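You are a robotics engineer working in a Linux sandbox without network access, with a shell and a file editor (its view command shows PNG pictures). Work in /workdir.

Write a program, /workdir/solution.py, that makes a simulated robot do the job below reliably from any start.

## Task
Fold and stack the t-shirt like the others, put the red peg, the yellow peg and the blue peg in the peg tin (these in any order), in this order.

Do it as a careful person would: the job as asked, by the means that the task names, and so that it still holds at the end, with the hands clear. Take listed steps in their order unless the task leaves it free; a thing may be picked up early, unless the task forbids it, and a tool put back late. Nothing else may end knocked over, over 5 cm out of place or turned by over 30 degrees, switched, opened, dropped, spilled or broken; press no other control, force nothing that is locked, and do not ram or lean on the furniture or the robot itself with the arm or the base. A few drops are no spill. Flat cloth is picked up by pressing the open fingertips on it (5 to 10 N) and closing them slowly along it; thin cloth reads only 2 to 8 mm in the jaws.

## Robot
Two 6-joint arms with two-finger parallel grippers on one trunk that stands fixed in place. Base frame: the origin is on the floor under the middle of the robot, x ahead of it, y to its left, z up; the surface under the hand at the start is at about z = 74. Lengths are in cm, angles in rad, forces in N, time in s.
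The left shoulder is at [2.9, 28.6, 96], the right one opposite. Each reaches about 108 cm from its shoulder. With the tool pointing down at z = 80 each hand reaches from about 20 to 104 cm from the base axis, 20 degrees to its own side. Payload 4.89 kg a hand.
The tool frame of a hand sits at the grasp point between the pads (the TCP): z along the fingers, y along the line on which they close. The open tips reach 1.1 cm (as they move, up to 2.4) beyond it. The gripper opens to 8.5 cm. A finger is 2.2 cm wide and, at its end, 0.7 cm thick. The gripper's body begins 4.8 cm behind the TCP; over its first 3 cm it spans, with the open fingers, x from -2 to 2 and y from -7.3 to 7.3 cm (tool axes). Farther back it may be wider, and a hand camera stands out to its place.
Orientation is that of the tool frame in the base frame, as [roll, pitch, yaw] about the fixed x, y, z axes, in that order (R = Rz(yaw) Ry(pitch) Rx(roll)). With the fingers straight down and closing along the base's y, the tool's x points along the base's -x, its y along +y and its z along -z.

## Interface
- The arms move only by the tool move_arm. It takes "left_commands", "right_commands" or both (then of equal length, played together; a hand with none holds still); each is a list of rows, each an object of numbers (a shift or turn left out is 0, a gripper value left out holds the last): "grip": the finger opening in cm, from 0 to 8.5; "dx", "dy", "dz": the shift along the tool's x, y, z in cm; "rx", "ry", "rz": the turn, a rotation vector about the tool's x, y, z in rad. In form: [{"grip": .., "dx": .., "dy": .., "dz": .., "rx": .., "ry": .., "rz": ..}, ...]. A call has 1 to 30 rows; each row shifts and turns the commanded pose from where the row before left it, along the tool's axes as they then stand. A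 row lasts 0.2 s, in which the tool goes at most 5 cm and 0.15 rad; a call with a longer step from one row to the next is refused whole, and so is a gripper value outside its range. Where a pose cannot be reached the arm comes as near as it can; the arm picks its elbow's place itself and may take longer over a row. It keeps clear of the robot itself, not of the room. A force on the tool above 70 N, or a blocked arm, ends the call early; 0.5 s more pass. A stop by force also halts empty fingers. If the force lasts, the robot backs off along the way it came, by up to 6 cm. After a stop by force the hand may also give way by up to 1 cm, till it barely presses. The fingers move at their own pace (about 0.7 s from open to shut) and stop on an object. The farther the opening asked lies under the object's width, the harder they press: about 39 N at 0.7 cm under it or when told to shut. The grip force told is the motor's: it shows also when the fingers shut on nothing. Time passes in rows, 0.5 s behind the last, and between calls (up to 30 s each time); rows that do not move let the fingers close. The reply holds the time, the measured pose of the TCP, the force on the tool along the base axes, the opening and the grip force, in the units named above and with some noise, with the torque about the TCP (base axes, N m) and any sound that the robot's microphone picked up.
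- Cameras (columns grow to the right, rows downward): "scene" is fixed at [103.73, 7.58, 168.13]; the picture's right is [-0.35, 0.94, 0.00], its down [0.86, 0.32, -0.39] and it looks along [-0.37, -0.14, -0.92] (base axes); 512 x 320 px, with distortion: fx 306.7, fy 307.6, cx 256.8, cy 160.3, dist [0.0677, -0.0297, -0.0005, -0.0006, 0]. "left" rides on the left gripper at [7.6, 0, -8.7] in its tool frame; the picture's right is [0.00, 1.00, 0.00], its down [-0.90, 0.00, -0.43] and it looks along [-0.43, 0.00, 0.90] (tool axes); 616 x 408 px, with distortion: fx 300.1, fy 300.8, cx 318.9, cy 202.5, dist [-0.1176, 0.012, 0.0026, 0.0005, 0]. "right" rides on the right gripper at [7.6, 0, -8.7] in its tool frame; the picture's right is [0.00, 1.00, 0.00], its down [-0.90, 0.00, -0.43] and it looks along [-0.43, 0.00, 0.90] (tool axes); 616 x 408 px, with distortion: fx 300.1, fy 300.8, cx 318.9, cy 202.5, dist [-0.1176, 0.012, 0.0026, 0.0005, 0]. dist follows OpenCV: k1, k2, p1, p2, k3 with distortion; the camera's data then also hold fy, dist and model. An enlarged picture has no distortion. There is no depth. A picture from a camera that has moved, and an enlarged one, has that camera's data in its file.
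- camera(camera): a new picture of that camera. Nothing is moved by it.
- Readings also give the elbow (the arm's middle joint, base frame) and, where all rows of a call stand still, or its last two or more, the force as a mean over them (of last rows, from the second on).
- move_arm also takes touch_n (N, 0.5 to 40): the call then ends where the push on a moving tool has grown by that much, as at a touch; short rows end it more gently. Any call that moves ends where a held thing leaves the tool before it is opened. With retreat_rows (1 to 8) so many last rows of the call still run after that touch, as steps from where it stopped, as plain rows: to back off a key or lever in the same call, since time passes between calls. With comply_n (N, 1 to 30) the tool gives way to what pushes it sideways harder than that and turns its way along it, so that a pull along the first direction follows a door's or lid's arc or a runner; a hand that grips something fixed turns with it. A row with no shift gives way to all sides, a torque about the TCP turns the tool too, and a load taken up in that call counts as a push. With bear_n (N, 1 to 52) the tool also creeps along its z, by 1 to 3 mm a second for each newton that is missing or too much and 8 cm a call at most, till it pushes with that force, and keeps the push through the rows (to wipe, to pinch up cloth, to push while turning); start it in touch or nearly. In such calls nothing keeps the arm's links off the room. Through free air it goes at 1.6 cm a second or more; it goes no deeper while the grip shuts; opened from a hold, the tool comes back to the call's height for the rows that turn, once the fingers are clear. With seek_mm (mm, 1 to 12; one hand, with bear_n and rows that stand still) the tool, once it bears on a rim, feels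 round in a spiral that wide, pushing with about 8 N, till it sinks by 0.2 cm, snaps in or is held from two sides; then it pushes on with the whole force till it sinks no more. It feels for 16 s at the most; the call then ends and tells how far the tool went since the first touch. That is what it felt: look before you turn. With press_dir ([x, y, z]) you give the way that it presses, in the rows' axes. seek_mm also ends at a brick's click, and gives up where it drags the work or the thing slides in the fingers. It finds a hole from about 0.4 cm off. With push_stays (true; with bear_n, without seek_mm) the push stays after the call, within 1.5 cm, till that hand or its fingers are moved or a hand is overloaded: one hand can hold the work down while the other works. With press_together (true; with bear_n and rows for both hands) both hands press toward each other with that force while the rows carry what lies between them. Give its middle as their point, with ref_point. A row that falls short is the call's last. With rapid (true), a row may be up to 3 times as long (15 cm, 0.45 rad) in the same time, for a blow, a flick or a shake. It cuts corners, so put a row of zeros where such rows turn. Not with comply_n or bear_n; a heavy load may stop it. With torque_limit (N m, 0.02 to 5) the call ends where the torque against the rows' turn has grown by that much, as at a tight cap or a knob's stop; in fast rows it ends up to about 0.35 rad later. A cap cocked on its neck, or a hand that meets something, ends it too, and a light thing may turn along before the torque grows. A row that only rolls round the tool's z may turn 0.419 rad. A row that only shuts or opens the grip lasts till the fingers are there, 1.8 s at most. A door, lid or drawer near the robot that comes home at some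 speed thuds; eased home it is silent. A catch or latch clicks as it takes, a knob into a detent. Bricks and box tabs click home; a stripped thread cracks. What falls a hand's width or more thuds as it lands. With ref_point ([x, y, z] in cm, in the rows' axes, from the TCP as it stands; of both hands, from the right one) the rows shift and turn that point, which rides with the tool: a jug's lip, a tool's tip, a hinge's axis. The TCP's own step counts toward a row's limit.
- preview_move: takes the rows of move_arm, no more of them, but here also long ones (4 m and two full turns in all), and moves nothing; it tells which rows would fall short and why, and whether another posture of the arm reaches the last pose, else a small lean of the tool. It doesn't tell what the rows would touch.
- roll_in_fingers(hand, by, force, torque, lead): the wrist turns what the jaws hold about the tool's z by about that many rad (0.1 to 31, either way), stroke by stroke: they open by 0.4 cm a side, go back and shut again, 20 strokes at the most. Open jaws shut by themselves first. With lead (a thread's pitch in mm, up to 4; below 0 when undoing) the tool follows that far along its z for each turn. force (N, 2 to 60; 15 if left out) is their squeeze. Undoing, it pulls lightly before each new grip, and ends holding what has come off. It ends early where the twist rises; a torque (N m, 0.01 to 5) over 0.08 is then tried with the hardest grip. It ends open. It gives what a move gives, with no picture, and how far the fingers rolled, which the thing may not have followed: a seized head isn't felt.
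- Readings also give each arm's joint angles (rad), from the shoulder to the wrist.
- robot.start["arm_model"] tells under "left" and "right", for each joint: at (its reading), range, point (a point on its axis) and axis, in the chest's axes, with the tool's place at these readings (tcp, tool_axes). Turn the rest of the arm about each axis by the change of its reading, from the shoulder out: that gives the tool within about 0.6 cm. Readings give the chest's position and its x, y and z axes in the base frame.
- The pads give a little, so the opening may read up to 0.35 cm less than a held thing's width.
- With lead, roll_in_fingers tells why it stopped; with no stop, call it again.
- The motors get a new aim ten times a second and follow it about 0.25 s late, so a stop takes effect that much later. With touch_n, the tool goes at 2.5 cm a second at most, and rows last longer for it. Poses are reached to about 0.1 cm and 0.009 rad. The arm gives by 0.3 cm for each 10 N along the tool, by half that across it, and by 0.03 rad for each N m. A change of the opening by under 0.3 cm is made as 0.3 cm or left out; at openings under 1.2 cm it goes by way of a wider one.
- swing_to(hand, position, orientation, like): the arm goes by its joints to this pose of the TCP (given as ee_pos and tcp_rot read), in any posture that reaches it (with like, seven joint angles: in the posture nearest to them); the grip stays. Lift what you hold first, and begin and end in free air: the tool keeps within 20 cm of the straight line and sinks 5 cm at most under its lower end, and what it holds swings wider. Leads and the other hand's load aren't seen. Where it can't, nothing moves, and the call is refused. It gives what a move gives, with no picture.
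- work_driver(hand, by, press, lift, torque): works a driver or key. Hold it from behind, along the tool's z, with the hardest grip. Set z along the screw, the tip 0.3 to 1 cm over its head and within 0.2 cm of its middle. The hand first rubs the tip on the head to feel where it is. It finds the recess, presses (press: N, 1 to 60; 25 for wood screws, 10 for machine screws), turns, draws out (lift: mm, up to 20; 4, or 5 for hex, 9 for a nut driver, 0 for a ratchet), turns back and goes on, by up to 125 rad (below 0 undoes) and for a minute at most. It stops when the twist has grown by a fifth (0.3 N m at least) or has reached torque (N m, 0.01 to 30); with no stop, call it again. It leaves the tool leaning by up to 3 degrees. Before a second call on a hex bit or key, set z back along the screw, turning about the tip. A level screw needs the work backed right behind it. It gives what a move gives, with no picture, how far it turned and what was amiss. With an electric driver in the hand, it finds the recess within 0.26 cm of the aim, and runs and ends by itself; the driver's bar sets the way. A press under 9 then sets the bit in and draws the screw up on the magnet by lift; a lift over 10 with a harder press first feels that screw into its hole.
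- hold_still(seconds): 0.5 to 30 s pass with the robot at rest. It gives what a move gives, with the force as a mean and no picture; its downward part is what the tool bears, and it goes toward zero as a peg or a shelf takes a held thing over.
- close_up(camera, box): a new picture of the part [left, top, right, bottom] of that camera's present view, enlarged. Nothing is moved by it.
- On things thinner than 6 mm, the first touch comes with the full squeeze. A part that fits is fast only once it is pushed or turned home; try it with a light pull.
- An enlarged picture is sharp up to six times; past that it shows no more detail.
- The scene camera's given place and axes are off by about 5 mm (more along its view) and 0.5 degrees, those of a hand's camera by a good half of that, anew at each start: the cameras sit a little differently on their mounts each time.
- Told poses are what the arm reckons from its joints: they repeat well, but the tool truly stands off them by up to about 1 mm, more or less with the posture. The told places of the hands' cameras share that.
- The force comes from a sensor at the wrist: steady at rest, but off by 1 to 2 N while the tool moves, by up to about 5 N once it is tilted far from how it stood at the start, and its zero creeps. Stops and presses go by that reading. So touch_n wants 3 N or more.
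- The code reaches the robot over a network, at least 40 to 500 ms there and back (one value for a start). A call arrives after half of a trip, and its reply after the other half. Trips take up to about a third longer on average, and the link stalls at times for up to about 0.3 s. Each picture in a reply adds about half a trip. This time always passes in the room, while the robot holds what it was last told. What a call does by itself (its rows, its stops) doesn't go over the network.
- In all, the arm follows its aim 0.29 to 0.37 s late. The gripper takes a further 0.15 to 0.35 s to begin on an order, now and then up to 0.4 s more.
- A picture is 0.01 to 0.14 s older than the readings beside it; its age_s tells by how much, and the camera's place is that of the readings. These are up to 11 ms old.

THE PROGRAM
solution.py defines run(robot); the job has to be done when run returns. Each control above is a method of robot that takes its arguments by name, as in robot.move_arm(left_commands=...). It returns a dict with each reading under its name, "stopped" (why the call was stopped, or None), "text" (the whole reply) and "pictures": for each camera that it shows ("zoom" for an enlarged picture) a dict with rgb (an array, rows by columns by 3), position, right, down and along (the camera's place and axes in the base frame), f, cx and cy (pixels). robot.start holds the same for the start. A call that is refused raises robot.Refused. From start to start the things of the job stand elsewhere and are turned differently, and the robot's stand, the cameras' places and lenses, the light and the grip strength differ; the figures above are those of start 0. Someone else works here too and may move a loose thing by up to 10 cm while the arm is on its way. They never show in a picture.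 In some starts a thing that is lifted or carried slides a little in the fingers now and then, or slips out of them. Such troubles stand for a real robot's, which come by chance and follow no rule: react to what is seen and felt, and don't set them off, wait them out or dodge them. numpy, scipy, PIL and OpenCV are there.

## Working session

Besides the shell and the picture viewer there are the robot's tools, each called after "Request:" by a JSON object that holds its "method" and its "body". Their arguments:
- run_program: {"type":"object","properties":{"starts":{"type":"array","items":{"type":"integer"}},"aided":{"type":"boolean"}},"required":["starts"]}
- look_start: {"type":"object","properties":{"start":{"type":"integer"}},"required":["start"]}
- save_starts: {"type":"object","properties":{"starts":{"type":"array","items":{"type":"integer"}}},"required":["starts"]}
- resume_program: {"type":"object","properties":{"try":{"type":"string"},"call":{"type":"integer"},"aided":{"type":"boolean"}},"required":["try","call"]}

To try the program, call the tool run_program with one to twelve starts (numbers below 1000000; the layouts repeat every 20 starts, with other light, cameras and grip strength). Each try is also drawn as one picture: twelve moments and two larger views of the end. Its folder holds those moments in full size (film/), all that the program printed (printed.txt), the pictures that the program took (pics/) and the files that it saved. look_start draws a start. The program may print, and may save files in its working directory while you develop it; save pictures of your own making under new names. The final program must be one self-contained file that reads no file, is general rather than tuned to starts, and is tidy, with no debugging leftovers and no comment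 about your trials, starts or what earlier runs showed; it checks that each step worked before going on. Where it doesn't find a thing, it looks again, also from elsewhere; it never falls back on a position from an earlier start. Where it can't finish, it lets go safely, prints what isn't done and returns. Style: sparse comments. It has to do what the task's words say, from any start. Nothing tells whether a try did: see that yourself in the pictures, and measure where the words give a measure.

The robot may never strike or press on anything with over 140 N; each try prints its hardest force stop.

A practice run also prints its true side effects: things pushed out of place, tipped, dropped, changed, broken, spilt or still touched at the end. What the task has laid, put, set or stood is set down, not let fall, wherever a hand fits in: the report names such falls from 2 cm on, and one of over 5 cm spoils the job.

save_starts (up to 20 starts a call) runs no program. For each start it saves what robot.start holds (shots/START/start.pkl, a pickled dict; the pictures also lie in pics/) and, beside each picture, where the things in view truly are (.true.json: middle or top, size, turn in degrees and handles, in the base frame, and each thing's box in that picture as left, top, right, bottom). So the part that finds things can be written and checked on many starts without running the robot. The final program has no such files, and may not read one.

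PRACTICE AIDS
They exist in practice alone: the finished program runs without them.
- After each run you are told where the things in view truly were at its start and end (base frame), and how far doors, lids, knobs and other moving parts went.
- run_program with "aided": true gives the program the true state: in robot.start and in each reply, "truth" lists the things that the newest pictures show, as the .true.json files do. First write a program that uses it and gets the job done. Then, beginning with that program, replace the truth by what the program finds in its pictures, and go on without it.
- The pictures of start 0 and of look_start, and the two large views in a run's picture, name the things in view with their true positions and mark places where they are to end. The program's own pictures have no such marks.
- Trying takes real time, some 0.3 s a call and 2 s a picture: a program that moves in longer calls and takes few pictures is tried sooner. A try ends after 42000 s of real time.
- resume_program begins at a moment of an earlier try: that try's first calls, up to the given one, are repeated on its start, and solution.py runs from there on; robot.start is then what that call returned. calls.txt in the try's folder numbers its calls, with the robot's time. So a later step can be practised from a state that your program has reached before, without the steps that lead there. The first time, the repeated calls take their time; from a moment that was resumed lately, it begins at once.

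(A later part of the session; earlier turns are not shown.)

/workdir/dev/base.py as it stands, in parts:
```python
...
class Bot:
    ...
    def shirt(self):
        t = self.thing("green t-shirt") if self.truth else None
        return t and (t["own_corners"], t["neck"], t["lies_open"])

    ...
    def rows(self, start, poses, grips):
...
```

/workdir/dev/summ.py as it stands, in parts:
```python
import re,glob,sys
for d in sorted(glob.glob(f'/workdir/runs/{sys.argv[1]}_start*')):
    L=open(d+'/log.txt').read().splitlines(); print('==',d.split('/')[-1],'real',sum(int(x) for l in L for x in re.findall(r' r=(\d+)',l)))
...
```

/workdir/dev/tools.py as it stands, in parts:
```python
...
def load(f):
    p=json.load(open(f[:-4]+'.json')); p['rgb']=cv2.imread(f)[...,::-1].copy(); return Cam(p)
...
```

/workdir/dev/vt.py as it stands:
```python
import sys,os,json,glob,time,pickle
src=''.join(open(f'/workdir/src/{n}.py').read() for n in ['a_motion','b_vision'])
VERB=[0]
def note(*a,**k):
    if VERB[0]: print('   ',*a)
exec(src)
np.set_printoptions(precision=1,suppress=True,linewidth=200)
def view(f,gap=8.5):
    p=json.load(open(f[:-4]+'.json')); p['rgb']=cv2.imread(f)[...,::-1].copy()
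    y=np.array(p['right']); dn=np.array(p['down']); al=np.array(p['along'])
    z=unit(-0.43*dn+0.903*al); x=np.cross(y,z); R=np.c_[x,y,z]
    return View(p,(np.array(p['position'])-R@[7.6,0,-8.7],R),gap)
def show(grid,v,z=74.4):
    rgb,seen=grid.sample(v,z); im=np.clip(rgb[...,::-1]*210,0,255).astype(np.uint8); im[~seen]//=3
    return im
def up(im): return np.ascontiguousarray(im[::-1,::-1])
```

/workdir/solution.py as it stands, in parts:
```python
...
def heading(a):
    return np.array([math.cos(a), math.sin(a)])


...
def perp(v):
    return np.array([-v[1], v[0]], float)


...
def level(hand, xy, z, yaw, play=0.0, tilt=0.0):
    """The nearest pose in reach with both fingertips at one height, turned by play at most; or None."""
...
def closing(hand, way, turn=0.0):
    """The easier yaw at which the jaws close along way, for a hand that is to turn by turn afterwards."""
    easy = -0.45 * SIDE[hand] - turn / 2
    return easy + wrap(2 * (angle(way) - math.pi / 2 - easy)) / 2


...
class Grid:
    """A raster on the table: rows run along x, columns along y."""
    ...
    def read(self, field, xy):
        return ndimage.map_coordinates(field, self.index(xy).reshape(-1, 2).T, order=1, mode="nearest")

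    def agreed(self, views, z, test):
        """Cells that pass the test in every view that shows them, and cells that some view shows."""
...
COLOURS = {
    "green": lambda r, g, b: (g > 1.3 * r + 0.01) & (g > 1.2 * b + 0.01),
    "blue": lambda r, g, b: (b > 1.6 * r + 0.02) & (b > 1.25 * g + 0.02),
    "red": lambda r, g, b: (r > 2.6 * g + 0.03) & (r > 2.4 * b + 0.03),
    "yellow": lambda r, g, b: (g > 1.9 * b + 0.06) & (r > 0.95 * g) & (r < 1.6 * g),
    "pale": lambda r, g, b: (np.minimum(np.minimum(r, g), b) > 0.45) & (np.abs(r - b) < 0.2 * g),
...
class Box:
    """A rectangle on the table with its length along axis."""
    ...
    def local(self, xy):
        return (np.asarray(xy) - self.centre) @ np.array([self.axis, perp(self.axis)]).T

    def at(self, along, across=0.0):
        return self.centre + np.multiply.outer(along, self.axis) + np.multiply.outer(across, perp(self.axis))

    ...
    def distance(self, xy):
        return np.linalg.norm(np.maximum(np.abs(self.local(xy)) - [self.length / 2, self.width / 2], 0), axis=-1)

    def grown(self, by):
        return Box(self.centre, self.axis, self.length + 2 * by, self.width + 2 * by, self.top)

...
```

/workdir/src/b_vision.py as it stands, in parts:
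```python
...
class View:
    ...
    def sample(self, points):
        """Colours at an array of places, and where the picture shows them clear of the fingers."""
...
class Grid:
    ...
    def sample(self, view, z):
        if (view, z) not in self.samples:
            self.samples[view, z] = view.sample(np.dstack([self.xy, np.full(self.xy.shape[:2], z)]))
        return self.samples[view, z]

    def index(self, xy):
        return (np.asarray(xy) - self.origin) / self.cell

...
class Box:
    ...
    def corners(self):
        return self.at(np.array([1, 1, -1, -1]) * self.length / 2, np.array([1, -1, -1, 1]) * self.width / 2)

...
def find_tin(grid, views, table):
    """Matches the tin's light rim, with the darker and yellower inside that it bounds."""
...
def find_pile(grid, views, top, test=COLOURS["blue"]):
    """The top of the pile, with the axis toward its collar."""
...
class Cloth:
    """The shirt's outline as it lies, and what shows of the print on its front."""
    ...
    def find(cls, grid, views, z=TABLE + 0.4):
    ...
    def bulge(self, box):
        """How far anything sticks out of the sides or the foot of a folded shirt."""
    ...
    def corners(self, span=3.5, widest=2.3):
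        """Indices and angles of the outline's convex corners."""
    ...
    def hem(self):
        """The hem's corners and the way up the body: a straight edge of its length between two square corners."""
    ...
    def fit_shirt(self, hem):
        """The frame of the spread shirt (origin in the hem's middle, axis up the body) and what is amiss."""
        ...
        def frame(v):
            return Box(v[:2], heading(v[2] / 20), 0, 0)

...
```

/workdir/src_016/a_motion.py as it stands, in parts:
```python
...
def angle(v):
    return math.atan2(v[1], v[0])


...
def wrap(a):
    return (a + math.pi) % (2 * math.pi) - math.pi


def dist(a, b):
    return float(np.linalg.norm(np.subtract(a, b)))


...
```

View /workdir/v/a.png

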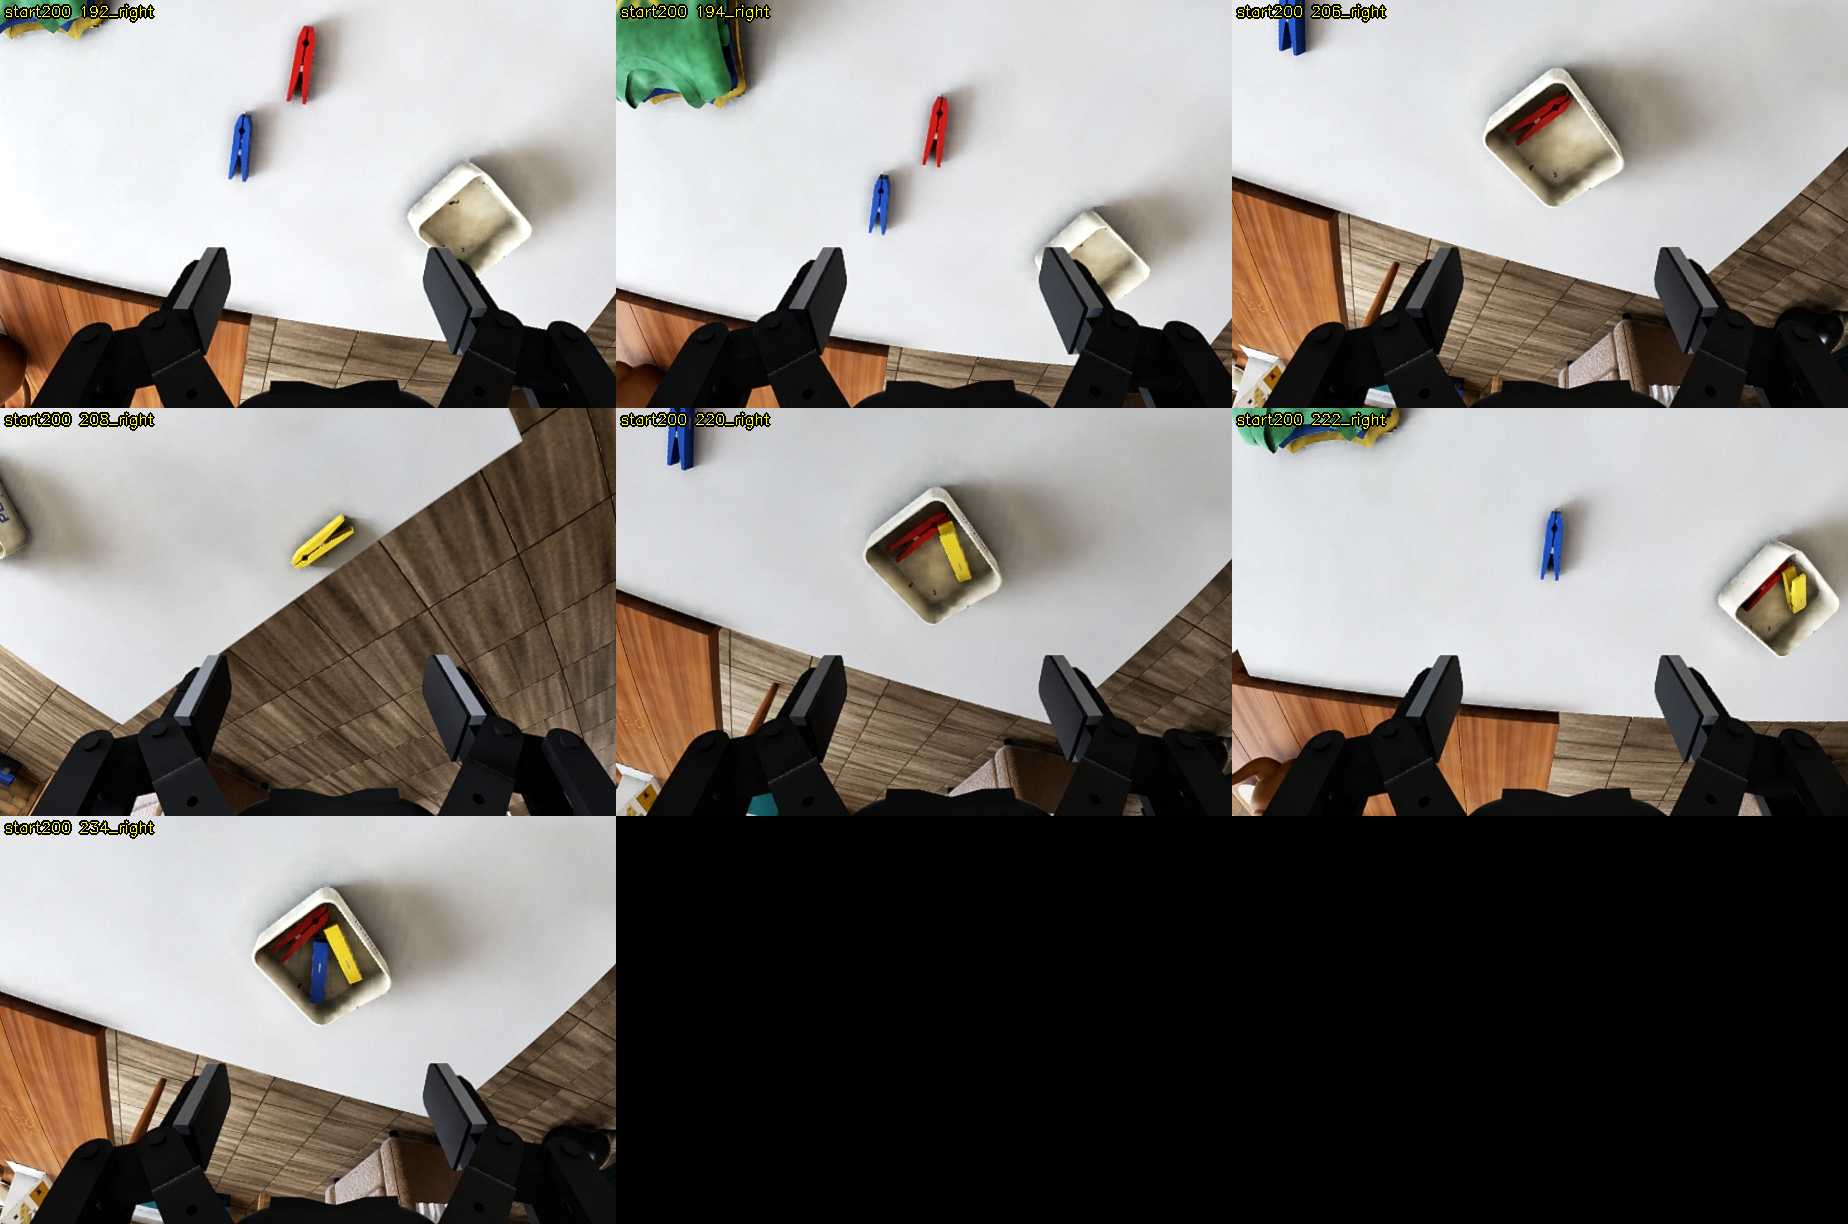

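```bash
cd /workdir; python3 - <<'E'
import sys; sys.path.insert(0,'/workdir')
from solution import *
exec(open('/workdir/dev/vt.py').read())
np.set_printoptions(precision=2,suppress=True)
P='/workdir/runs/017_start200/pics/'
tin=Box((94.6,-2.7),heading(math.radians(60)),13,11)
v=view(P+'220_right.png'); grid=Grid(tin.centre,9,0.15); inner=tin.grown(-.25).distance(grid.xy)==0
ins={c:grid.xy[grid.agreed([v],75.6,COLOURS[c])[0]&inner] for c in('red','yellow')}
taken=np.concatenate([tin.local(p)[:,0] for p in ins.values()]); print([ (s,np.abs(taken-s).min()) for s in(-3.1,3.1,0)])
for c,p in ins.items(): print(c,tin.local(p).min(0),tin.local(p).max(0))
for peg in ((81.2,-27.6),(64,30.9),(91.9,-33)):
    print('start',level('right',peg,74.3,closing('right',perp(np.array([-1,0.]))),.2))
for s in (-3.1,0,3.1):
    print(s,level('right',tin.at(s),74.7,closing('right',tin.axis),.3), closing('right',tin.axis))
E
grep -h -B1 -A3 "^inside" runs/016_start6/log.txt | head -5; for d in runs/014_start10 runs/016_start8 runs/016_start1; do sed -n '/^inside/,$p' $d/log.txt | cut -c1-200 | head -16; done
```

```text
[(-3.1, np.float64(0.0009618943233453692)), (3.1, np.float64(0.002404735808353209)), (0, np.float64(0.003941916244327381))]
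red [-4.03 -3.92] [-1.81  4.04]
yellow [-2.58  0.52] [5.15 4.18]
start [ 81.2 -27.6  74.3  -0.    0.   -0. ]
start [64.   30.9  74.52 -0.    0.2  -0.  ]
start [ 91.9 -33.   74.3  -0.    0.   -0. ]
-3.1 [93.05 -5.38 75.03 -0.52  0.26 -0.15] -0.5235987755982989
0 [94.6  -2.7  75.23 -0.52  0.43 -0.25] -0.5235987755982989
3.1 [96.15 -0.02 75.37 -0.42  0.59 -0.27] -0.5235987755982989
  #147 t=302.5 r=6 look left
inside {}
  #148 t=307.6 r=10 move 8 {left:[48.0 45.0 112.0|0.00|0.00 0.00] right:[106.4 -27.6 93.8|0.14|0.59 0.09]} l(e=0.2 g=8.50 F=[0 0 0]) r(e=0.1 g=8.50 F=[ 0  1 -1])
  #149 t=307.6 r=2 look right
  #150 t=310.0 r=7 move 7 {left:[46.0 22.0 130.0|0.00|0.00 0.00] right:[46.0 -42.0 130.0|0.00|0.00 0.00]} l(e=0.2 g=8.50 F=[0 0 0]) r(e=0.3 g=8.50 F=[0 0 0])
inside {}
  #167 t=328.1 r=6 move 4 {left:[86.7 23.4 98.0|-0.23|0.00 0.00] right:[48.0 -56.0 112.0|0.00|0.00 0.00]} l(e=0.0 g=8.49 F=[ 0 -1  0]) r(e=0.1 g=8.49 F=[0 0 0])
  #168 t=328.1 r=1 look left
pinpoint the red peg Box(86.9,23.6 179deg 7.6x2.1 top 74.0)
  #169 t=329.8 r=4 move 1 {left:[86.9 23.6 87.3|-0.02|0.00 -0.00] right:[48.0 -56.0 112.0|0.00|0.00 0.00]} l(e=0.1 g=3.81 F=[0 0 0]) r(e=0.2 g=3.84 F=[0 0 0])
  #170 t=331.1 r=4 move 3 {left:[86.9 23.6 77.3|-0.02|0.00 -0.00]} l(e=0.1 g=3.81 F=[ 0 -1  0])
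  #171 t=333.0 r=4 move 6 {left:[86.9 23.6 74.3|-0.02|0.00 -0.00]} l(e=0.1 g=3.81 F=[ 0 -1  0])
  #172 t=334.3 r=3 move 1 {left:[86.9 23.6 74.3|-0.02|0.00 -0.00]} l(e=0.1 g=2.01 F=[ 0 -1  0])
  #173 t=336.6 r=8 move 8 {left:[72.6 2.5 80.0|-0.26|0.00 -0.00]} l(e=0.1 g=2.01 F=[0 0 0])
  #174 t=337.5 r=3 move 1 {left:[72.6 2.5 80.0|-0.26|0.00 -0.00]} l(e=0.1 g=2.01 F=[0 0 0])
  #175 t=340.4 r=11 move 11 {left:[72.6 2.5 74.7|-0.26|0.00 -0.00]} l(e=0.1 g=2.01 F=[0 0 1])
  #176 t=342.3 r=5 move 5 {left:[72.6 2.5 87.7|-0.26|0.00 -0.00]} l(e=0.1 g=2.79 F=[ 0  0 -1])
  #177 t=344.0 r=4 move 2 {left:[73.4 5.4 98.0|-0.50|0.00 0.00] right:[48.0 -56.0 112.0|0.00|0.00 0.00]} l(e=0.1 g=8.53 F=[0 0 0]) r(e=0.1 g=8.49 F=[1 0 0])
  #178 t=344.0 r=1 look left
tin score 0.74
pinpoint the tin Box(73.4,5.4 75deg 13.0x11.0 top 78.5)
inside {}
  #141 t=290.8 r=5 move 4 {left:[68.6 34.6 98.0|-0.12|0.00 0.00] right:[48.0 -56.0 112.0|0.00|0.00 0.00]} l(e=0.1 g=8.53 F=[1 0 0]) r(e=0.2 g=8.53 F=[0 0 0])
  #142 t=290.8 r=2 look left
pinpoint the red peg Box(69.0,34.7 178deg 7.6x2.1 top 74.0)
  #143 t=292.7 r=6 move 1 {left:[69.0 34.7 87.3|-0.03|0.00 -0.00] right:[48.0 -56.0 112.0|0.00|0.00 0.00]} l(e=0.1 g=3.75 F=[0 0 0]) r(e=0.2 g=3.83 F=[0 0 0])
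  #144 t=294.1 r=4 move 3 {left:[69.0 34.7 77.3|-0.03|0.00 -0.00]} l(e=0.1 g=3.75 F=[0 0 0])
  #145 t=296.1 r=6 move 6 {left:[69.0 34.7 74.3|-0.03|0.00 -0.00]} l(e=0.1 g=3.75 F=[1 0 0])
  #146 t=297.7 r=6 move 1 {left:[69.0 34.7 74.3|-0.03|0.00 -0.00]} l(e=0.1 g=2.00 F=[1 0 1])
  #147 t=300.0 r=11 move 8 {left:[93.8 28.5 80.0|0.35|0.00 0.00]} l(e=0.1 g=2.00 F=[0 0 0])
  #148 t=301.0 r=5 move 1 {left:[93.8 28.5 80.0|0.35|0.00 0.00]} l(e=0.1 g=2.00 F=[0 0 0])
  #149 t=304.0 r=14 move 11 {left:[93.8 28.5 74.7|0.35|0.00 0.00]} l(e=0.1 g=2.00 F=[0 0 0])
  #150 t=306.2 r=7 move 5 {left:[93.8 28.5 87.7|0.35|0.00 0.00]} l(e=0.2 g=2.75 F=[0 0 0])
  #151 t=308.2 r=6 move 3 {left:[91.6 31.6 98.0|-0.12|0.05 -0.01] right:[48.0 -56.0 112.0|0.00|0.00 0.00]} l(e=0.2 g=8.53 F=[0 0 0]) r(e=0.2 g=8.53 F=[0 0 0])
  #152 t=308.2 r=2 look left
tin score 0.73
pinpoint the tin Box(92.8,31.2 110deg 13.0x11.0 top 78.5)
inside {}
  #255 t=528.7 r=6 move 4 {left:[68.5 32.3 98.0|-0.15|0.00 0.00] right:[48.0 -56.0 112.0|0.00|0.00 0.00]} l(e=0.2 g=8.53 F=[0 0 0]) r(e=0.2 g=8.53 F=[ 0 -1  0])
  #256 t=528.7 r=2 look left
pinpoint the red peg Box(68.6,32.2 -180deg 7.8x2.1 top 74.0)
  #257 t=530.6 r=7 move 1 {left:[68.6 32.2 87.3|0.01|0.00 0.00] right:[48.0 -56.0 112.0|0.00|0.00 0.00]} l(e=0.1 g=3.84 F=[0 0 0]) r(e=0.2 g=3.84 F=[0 0 0])
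  #258 t=532.0 r=5 move 3 {left:[68.6 32.2 77.3|0.01|0.00 0.00]} l(e=0.2 g=3.84 F=[0 0 0])
  #259 t=534.0 r=8 move 6 {left:[68.6 32.2 74.3|0.01|0.00 0.00]} l(e=0.2 g=3.84 F=[0 0 0])
  #260 t=535.6 r=6 move 1 {left:[68.6 32.2 74.3|0.01|0.00 0.00]} l(e=0.2 g=1.99 F=[0 0 0])
  #261 t=539.6 r=20 move 15 {left:[95.3 16.0 80.2|0.17|0.15 0.03]} l(e=0.2 g=1.99 F=[0 1 0])
  #262 t=540.6 r=5 move 1 {left:[95.3 16.0 80.2|0.17|0.15 0.03]} l(e=0.2 g=1.99 F=[0 0 0])
  #263 t=544.2 r=18 move 11 {left:[95.3 16.0 74.9|0.17|0.15 0.03]} l(e=0.5 g=1.99 F=[0 0 1]) STOP stopped in row 11 (left hand): the force on the tool changed by as much as was asked; the 
  #264 t=546.4 r=7 move 5 {left:[94.7 16.1 88.2|0.18|0.15 0.03]} l(e=0.1 g=2.79 F=[0 1 0])
  #265 t=548.5 r=5 move 3 {left:[91.3 20.0 97.7|-0.25|0.15 -0.04] right:[48.0 -56.0 112.0|0.00|0.00 0.00]} l(e=0.1 g=8.53 F=[0 0 0]) r(e=0.2 g=8.53 F=[ 0 -1  0])
  #266 t=548.5 r=1 look left
tin score 0.63
pinpoint the tin Box(94.5,19.1 100deg 13.0x11.0 top 78.5)
```

```bash
cd /workdir; cat > dev/tinset.py <<'E'
exec(open('/workdir/dev/vt.py').read())
from multiprocessing import Pool
X0=[38,39.5,38.5,49.5,39,43.5,39,39.5,39.5,39.5,34.5,40,49,39,38.5,44.5,39.5,39.5,49.5,44.5]
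YL=[34,49,50,43,45,40.5,45,55.5,55.5,35,28.5,34,35,48,34.5,35,54.5,35,44.5,39]
def truth(n):
    T={t['name']:t for t in json.load(open(f'/workdir/shots/{n}/pics/000_scene.true.json'))['things']}
    return np.array(T['tin']['top'][:2]),T['tin']['yaw']
def one(f):
    n=int(f.split('start')[1].split('/')[0])%20
    p=json.load(open(f[:-4]+'.json'))
    if not 100<p['position'][2]<112: return
    v=view(f); tcp,R=v.tool; t=(74-tcp[2])/R[2,2]
    if abs(t-26.4)>0.6: return
    at=(tcp+t*R[:,2])[:2]; c,yaw=truth(n)
    if dist(at,c)>30: return
    table=Box((X0[n]+40,YL[n]-60),(1,0),77,117)
    tin=find_tin(Grid(at,19.2,0.2),[v],table)
    if tin is None or dist(tin.centre,at)>4: return
    return f,n,at,tin.centre,(math.degrees(angle(tin.axis))-yaw+90)%180-90,dist(tin.centre,c)
if __name__=='__main__':
    cv2.setNumThreads(1)
    F=sorted(glob.glob('/workdir/runs/0*_start*/pics/*_left.png')+glob.glob('/workdir/runs/0*_start*/pics/*_right.png'))
    R=[r for r in Pool(os.cpu_count()).map(one,F,8) if r]
    pickle.dump(R,open('/workdir/v/tinset.pkl','wb')); print(len(F),len(R))
    for r in R:
        if abs(r[4])>7: print(r[0][14:],r[3],round(r[4]),round(r[5],1))
E
nproc; time python3 dev/tinset.py
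```

```text
2
2926 487
007_start10/pics/056_left.png [62.6 21. ] 35 18.8
007_start12/pics/031_left.png [82.4 21.5] 83 24.5
007_start3/pics/113_left.png [82.  34.3] 88 0.6
007_start5/pics/084_left.png [78.8 -2. ] -32 20.1
007_start6/pics/045_left.png [64.4  2.9] -53 21.4
013_start3/pics/045_left.png [83.2  6.1] 23 27.8
013_start6/pics/065_left.png [61.9 -0.9] -8 24.9
013_start9/pics/046_left.png [96.6 19.1] -10 10.0
014_start10/pics/043_left.png [62.6 21. ] 35 18.8
014_start12/pics/031_left.png [82.3 21.6] 83 24.5
014_start5/pics/078_left.png [78.1 -1.8] -42 20.1
015_start15/pics/030_left.png [69.6 15.9] 24 25.5
016_start15/pics/030_left.png [69.5 15.9] 24 25.5
016_start6/pics/030_left.png [64.1  2.2] -48 21.9
017_start200/pics/178_right.png [93.5 -3. ] 89 1.3
017_start200/pics/179_right.png [93.5 -3. ] 89 1.3
017_start200/pics/205_right.png [93.4 -2.9] 89 1.4
017_start200/pics/206_right.png [93.4 -2.9] 89 1.4
017_start203/pics/189_left.png [80.2 34.6] 88 2.2
017_start203/pics/256_left.png [80.7 32.7] 88 1.9
017_start203/pics/257_left.png [80.8 32.5] 88 2.0
017_start205/pics/059_left.png [77.9 -1.8] -42 20.1
017_start212/pics/031_left.png [84.4 21. ] 83 23.6
017_start216/pics/234_left.png [95.8 27.8] -45 23.8
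017_start216/pics/261_left.png [76.4 43. ] -90 0.9
017_start216/pics/262_left.png [76.4 43. ] -90 0.9
real	6m5.228s
user	11m54.403s
sys	0m4.098s
```

```bash
cd /workdir; cat > dev/fin.py <<'E'
# fin.py RUN out.png : the hand view of each finished stack, rectified, with the measures
import sys,re
exec(open('/workdir/dev/vt.py').read())
exec(open('/workdir/src/c_job.py').read()); 
ims=[]
for d in sorted(glob.glob(f'/workdir/runs/{sys.argv[1]}_start*')):
    pile=None; rows=[]; lays=0
    for f in sorted(glob.glob(d+'/pics/*_right.png'))[1:]:
        p=json.load(open(f[:-4]+'.json'))
        if not 100<p['position'][2]<122: continue
        v=view(f); tcp,R=v.tool; t=(74-tcp[2])/R[2,2]; at=(tcp+t*R[:,2])[:2]
        if abs(t-34.4)<.5:
            q=find_pile(Grid(at,25.6,.2),[v],77.2)
            if q: pile=q
        elif abs(t-36.4)<.5 and pile is not None: rows.append((f,v,at,pile))
    first=[r for i,r in enumerate(rows) if i==0 or r[3] is not rows[i-1][3]]
    for f,v,at,pile in first+rows[-1:]:
        c=Cloth.find(Grid(at,28,.2),[v],79.0)
        if c is None: continue
        box=c.box(pile.axis); size=np.array([22.9,18.9]); ref=pile if (f,v,at,pile) in first else None
        txt='%.1fx%.1f b%.1f'%(box.length,box.width,c.bulge(box))
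        if ref:
            l=pile.local(c.points); e=np.r_[l.max(0)-size/2,-l.min(0)-size/2]
            print(d.split('/')[-1],f[-13:-10],txt,'edges top/left/foot/right',e,'turn %.0f'%math.degrees(wrap(angle(box.axis)-angle(pile.axis))),'print',box.local(c.print.mean(0)),'fill %.2f'%(len(c.points)/25/box.length/box.width))
        if ref and len(sys.argv)>3 or not ref and len(sys.argv)==3 or len(rows)==1:
            u=np.arange(16,-16,-.08); P=box.at(*np.meshgrid(u,u,indexing='ij')); rgb,_=v.sample(np.dstack([P,np.full(P.shape[:2],79.5)]))
            im=np.clip(np.clip(rgb[...,::-1],0,None)**.8*270,0,255).astype(np.uint8); im=np.ascontiguousarray(im)
            cv2.putText(im,d.split('start')[1]+' '+txt,(4,16),0,.55,(0,0,255),2); ims.append(im)
while len(ims)%4: ims.append(ims[0]*0)
cv2.imwrite(sys.argv[2],np.vstack([np.hstack(ims[i:i+4]) for i in range(0,len(ims),4)]))
E
python3 dev/fin.py 017 v/b.png
```

```text
017_start200 161 22.1x18.1 b0.4 edges top/left/foot/right [-0.5  0.2 -0.2 -1.1] turn -1 print [-2.1  0.3] fill 0.90
017_start203 159 23.1x18.8 b0.8 edges top/left/foot/right [-1.2  0.   1.4 -0.1] turn -0 print [-1.9 -0.1] fill 0.90
017_start205 173 21.8x18.7 b0.5 edges top/left/foot/right [-1.5  0.   0.4 -0.2] turn 0 print [-2.8  0.8] fill 0.91
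017_start207 160 23.2x18.9 b0.6 edges top/left/foot/right [ 0.3 -0.5  0.1  0.6] turn -2 print [-1.5  0. ] fill 0.92
017_start209 187 22.7x18.3 b0.4 edges top/left/foot/right [-0.5  0.   0.3 -0.6] turn 0 print [-2.   0.4] fill 0.92
017_start211 169 22.9x17.7 b0.4 edges top/left/foot/right [ 0.3 -0.5 -0.3 -0.7] turn -0 print [-0.9 -0.3] fill 0.93
017_start212 171 22.2x18.6 b0.2 edges top/left/foot/right [-1.  -0.3  0.5  0.1] turn 1 print [-2.   0.2] fill 0.93
017_start213 161 22.6x18.2 b0.5 edges top/left/foot/right [-0.4 -0.3  0.1 -0.3] turn 0 print [-2.2  1. ] fill 0.90
017_start216 184 23.2x19.0 b0.6 edges top/left/foot/right [ 0.1 -1.   0.3  1.1] turn -2 print [-1.4 -1.5] fill 0.90
017_start217 169 22.3x17.4 b0.4 edges top/left/foot/right [-0.4 -1.2  0.2 -0.1] turn -3 print [-2.3 -0.8] fill 0.92
017_start218 160 22.5x18.9 b0.4 edges top/left/foot/right [ 0.   0.2 -0.1 -0.2] turn -2 print [-1.9  0.1] fill 0.93
017_start219 173 22.7x18.5 b0.3 edges top/left/foot/right [ 0.  -0.1 -0.3 -0.3] turn 1 print [-1.8 -0.9] fill 0.91
```

View /workdir/v/b.png

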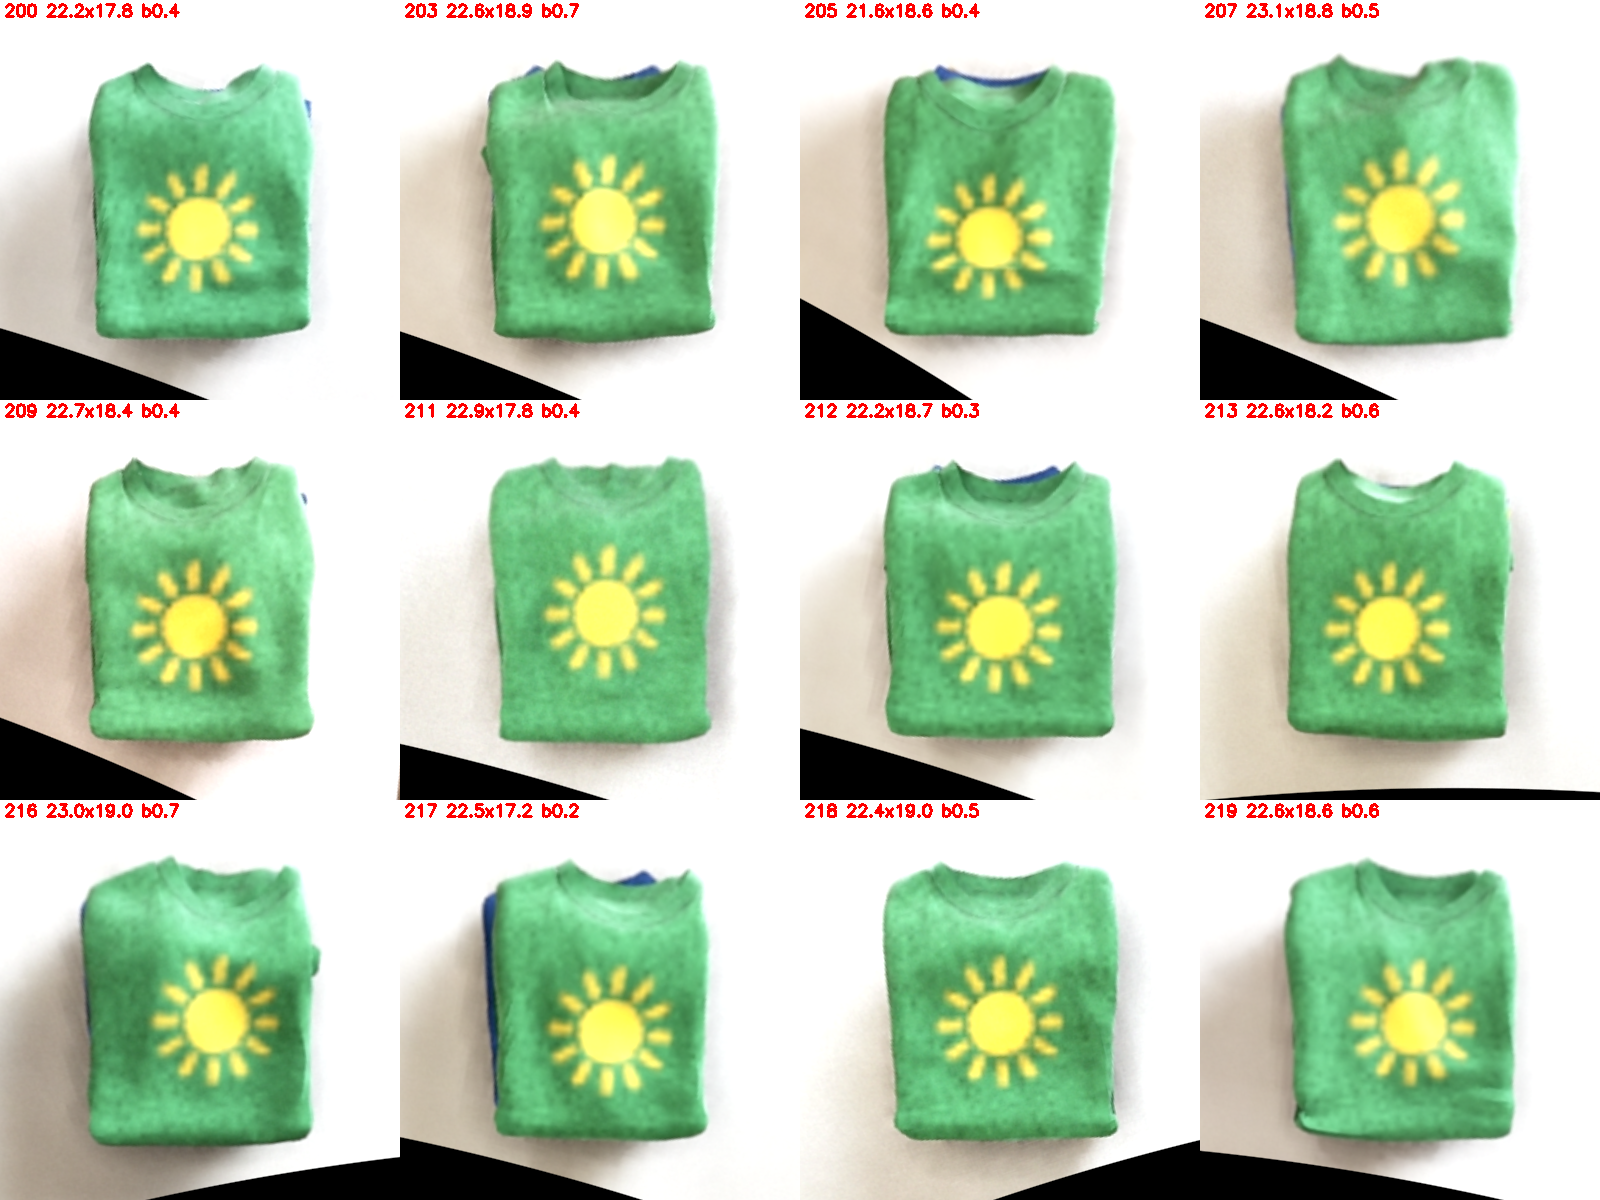

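```bash
cd /workdir; cat > dev/looks.py <<'E'
exec(open('/workdir/dev/vt.py').read())
X0=[38,39.5,38.5,49.5,39,43.5,39,39.5,39.5,39.5,34.5,40,49,39,38.5,44.5,39.5,39.5,49.5,44.5]
def looks(d):
    F=sorted(glob.glob(f'/workdir/runs/{d}/pics/*.png'))[3:]; out=[]
    for a,b in zip(F,F[1:]):
        if a.endswith('left.png') and b.endswith('right.png') and int(b[-13:-10])==int(a[-12:-9])+1:
            va,vb=view(a),view(b)
            tips=[v.tool[0]+2.4*v.tool[1][:,2] for v in(va,vb)]
            if abs(tips[0][2]-125)<1 and abs(dist(*tips)-32)<1.5: out.append((a[-12:-9],np.mean(tips,0)[:2]+(5,0),[va,vb]))
    return out
def pic(v,frame,half=(27,28),cell=.15,z=74.4,mid=20):
    u,w=np.arange(half[0],-half[0],-cell)+mid,np.arange(half[1],-half[1],-cell); P=frame.at(*np.meshgrid(u,w,indexing='ij'))
    rgb,_=v.sample(np.dstack([P,np.full(P.shape[:2],z)])); g=COLOURS['green'](*rgb.transpose(2,0,1)); im=np.clip(rgb[...,::-1]*230,0,255)
    G=rgb[...,1]; im[g]=np.clip(((G[g]/np.median(G[g])-1)*1.5+1)[:,None]*[90,160,90],0,255)
    return np.ascontiguousarray(im.astype(np.uint8)),lambda a,b:(int(round((half[1]-b)/cell)),int(round((half[0]+mid-a)/cell)))
if __name__=='__main__':
    rows=[]
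    for d in sys.argv[2:]:
        L=looks(d); C=[Cloth.find(Grid(at,np.array([42,50]),.25),V) for n,at,V in L]
        print(d,' '.join('%d%s'%(len(c.points)/16,'*'*int(c.print_area>3)) for c in C if c))
        k=max(i for i,c in enumerate(C) if c and len(c.points)/16>1150); shirt,mis,sl=C[k].fit_shirt(C[k].hem()); print('   fit %.2f %.0f'%(mis,sl),shirt.centre,round(math.degrees(angle(shirt.axis))))
        ims=[]
        for j in (list(range(k,len(L)))+[len(L)-1]*4)[:5]:
            im,px=pic(L[j][2][1],shirt)
            for b in(-8.7,0,8.7): cv2.line(im,px(-5,b),px(46,b),(0,0,255),1)
            cv2.putText(im,d[-3:]+':'+L[j][0],(3,14),0,.5,(0,0,255),1); ims.append(im)
        rows.append(np.hstack(ims))
    cv2.imwrite(sys.argv[1],np.vstack(rows))
E
python3 dev/looks.py v/a.png 017_start216 017_start217 017_start219 017_start218
```

```text
017_start216 290 544 507 904 1033 1364 989 695 354
   fit 1.66 32 [84.3  6.6] 176
017_start217 300 554 572 877 1045 1350 995 643 335
   fit 1.20 58 [83.4 -1. ] 178
017_start219 280 437 516 810 1029 1304 986 656 342
   fit 1.29 53 [88.  -1.3] 177
017_start218 296 525 624 912 1057 1415 1061 688 356
   fit 1.15 74 [91.7 -0.5] 179
```

View /workdir/v/a.png

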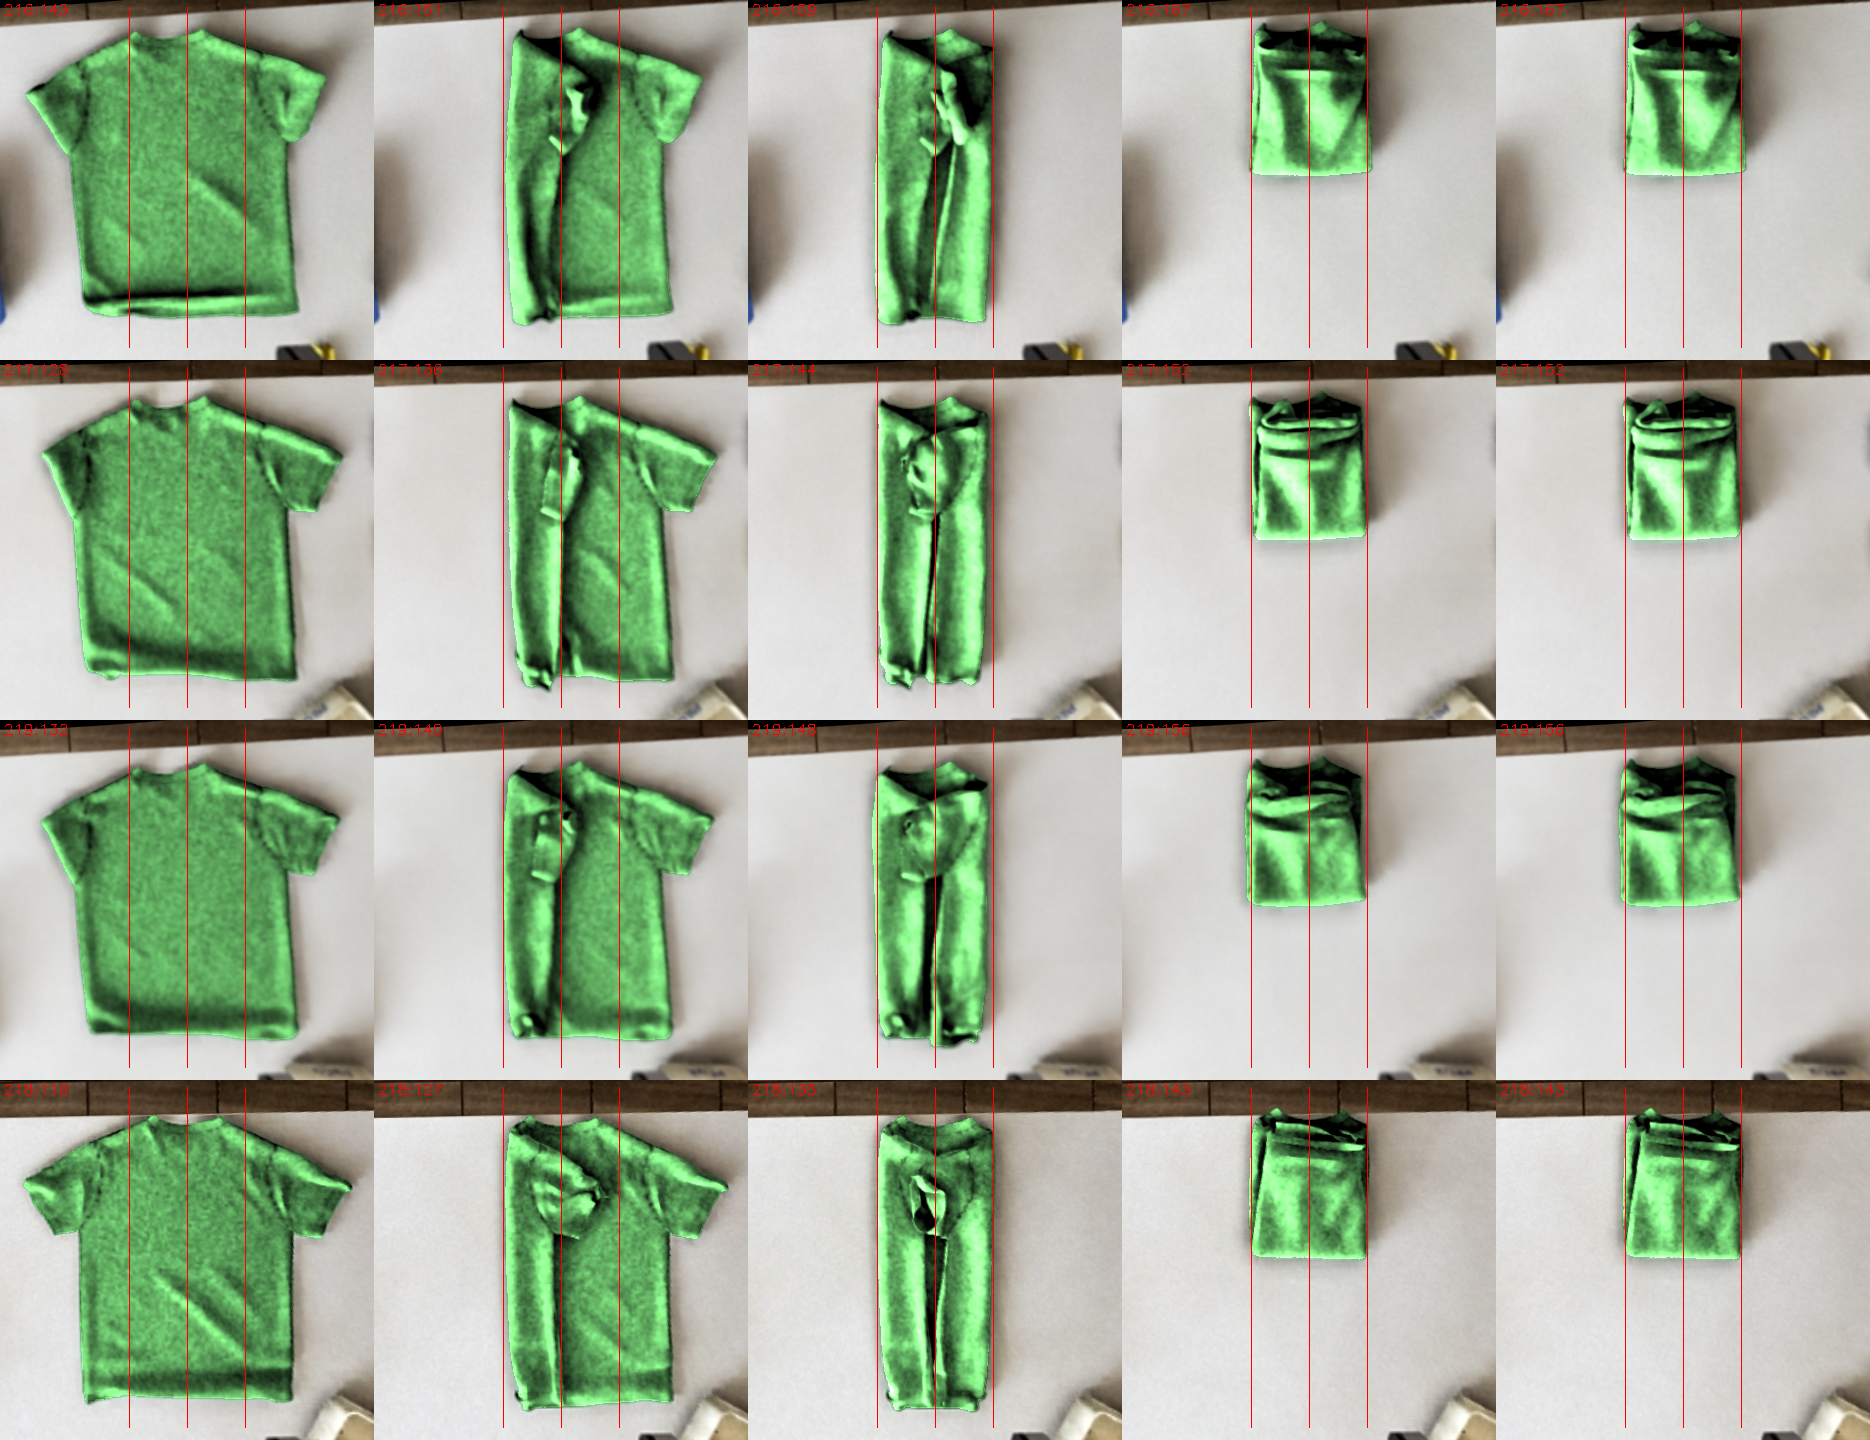

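```bash
cd /workdir; cat > dev/tin2.py <<'E'
exec(open('/workdir/dev/tinset.py').read().split("if __name__")[0])
R=pickle.load(open('/workdir/v/tinset.pkl','rb'))
pick=[r for r in R if r[5]<3 and abs(r[4])>45][:9:1]
pick=[pick[i] for i in (0,1,3,5,6,8)]+[r for r in R if r[5]<3 and abs(r[4])<10][::70][:6]
ims=[]
for f,n,at,c,e,d in pick:
    v=view(f); t,yaw=truth(n); g=Grid(t,11,.05); rgb,seen=g.sample(v,78.5); im=np.ascontiguousarray(np.clip(rgb[...,::-1]*205,0,255).astype(np.uint8))
    for box,col in((Box(t,heading(math.radians(yaw)),13,11),(0,200,0)),(Box(c,heading(math.radians(yaw+e)),13,11),(0,0,255))):
        for q in g.index(box.corners()): cv2.circle(im,(int(q[1]),int(q[0])),3,col,-1)
    cv2.putText(im,f[14:].replace('pics/',''),(3,14),0,.5,(0,0,255),1); ims.append(im)
cv2.imwrite('/workdir/v/a.png',np.vstack([np.hstack(ims[i:i+4]) for i in range(0,12,4)]))
E
python3 dev/tin2.py
```

```text
(no output)
```

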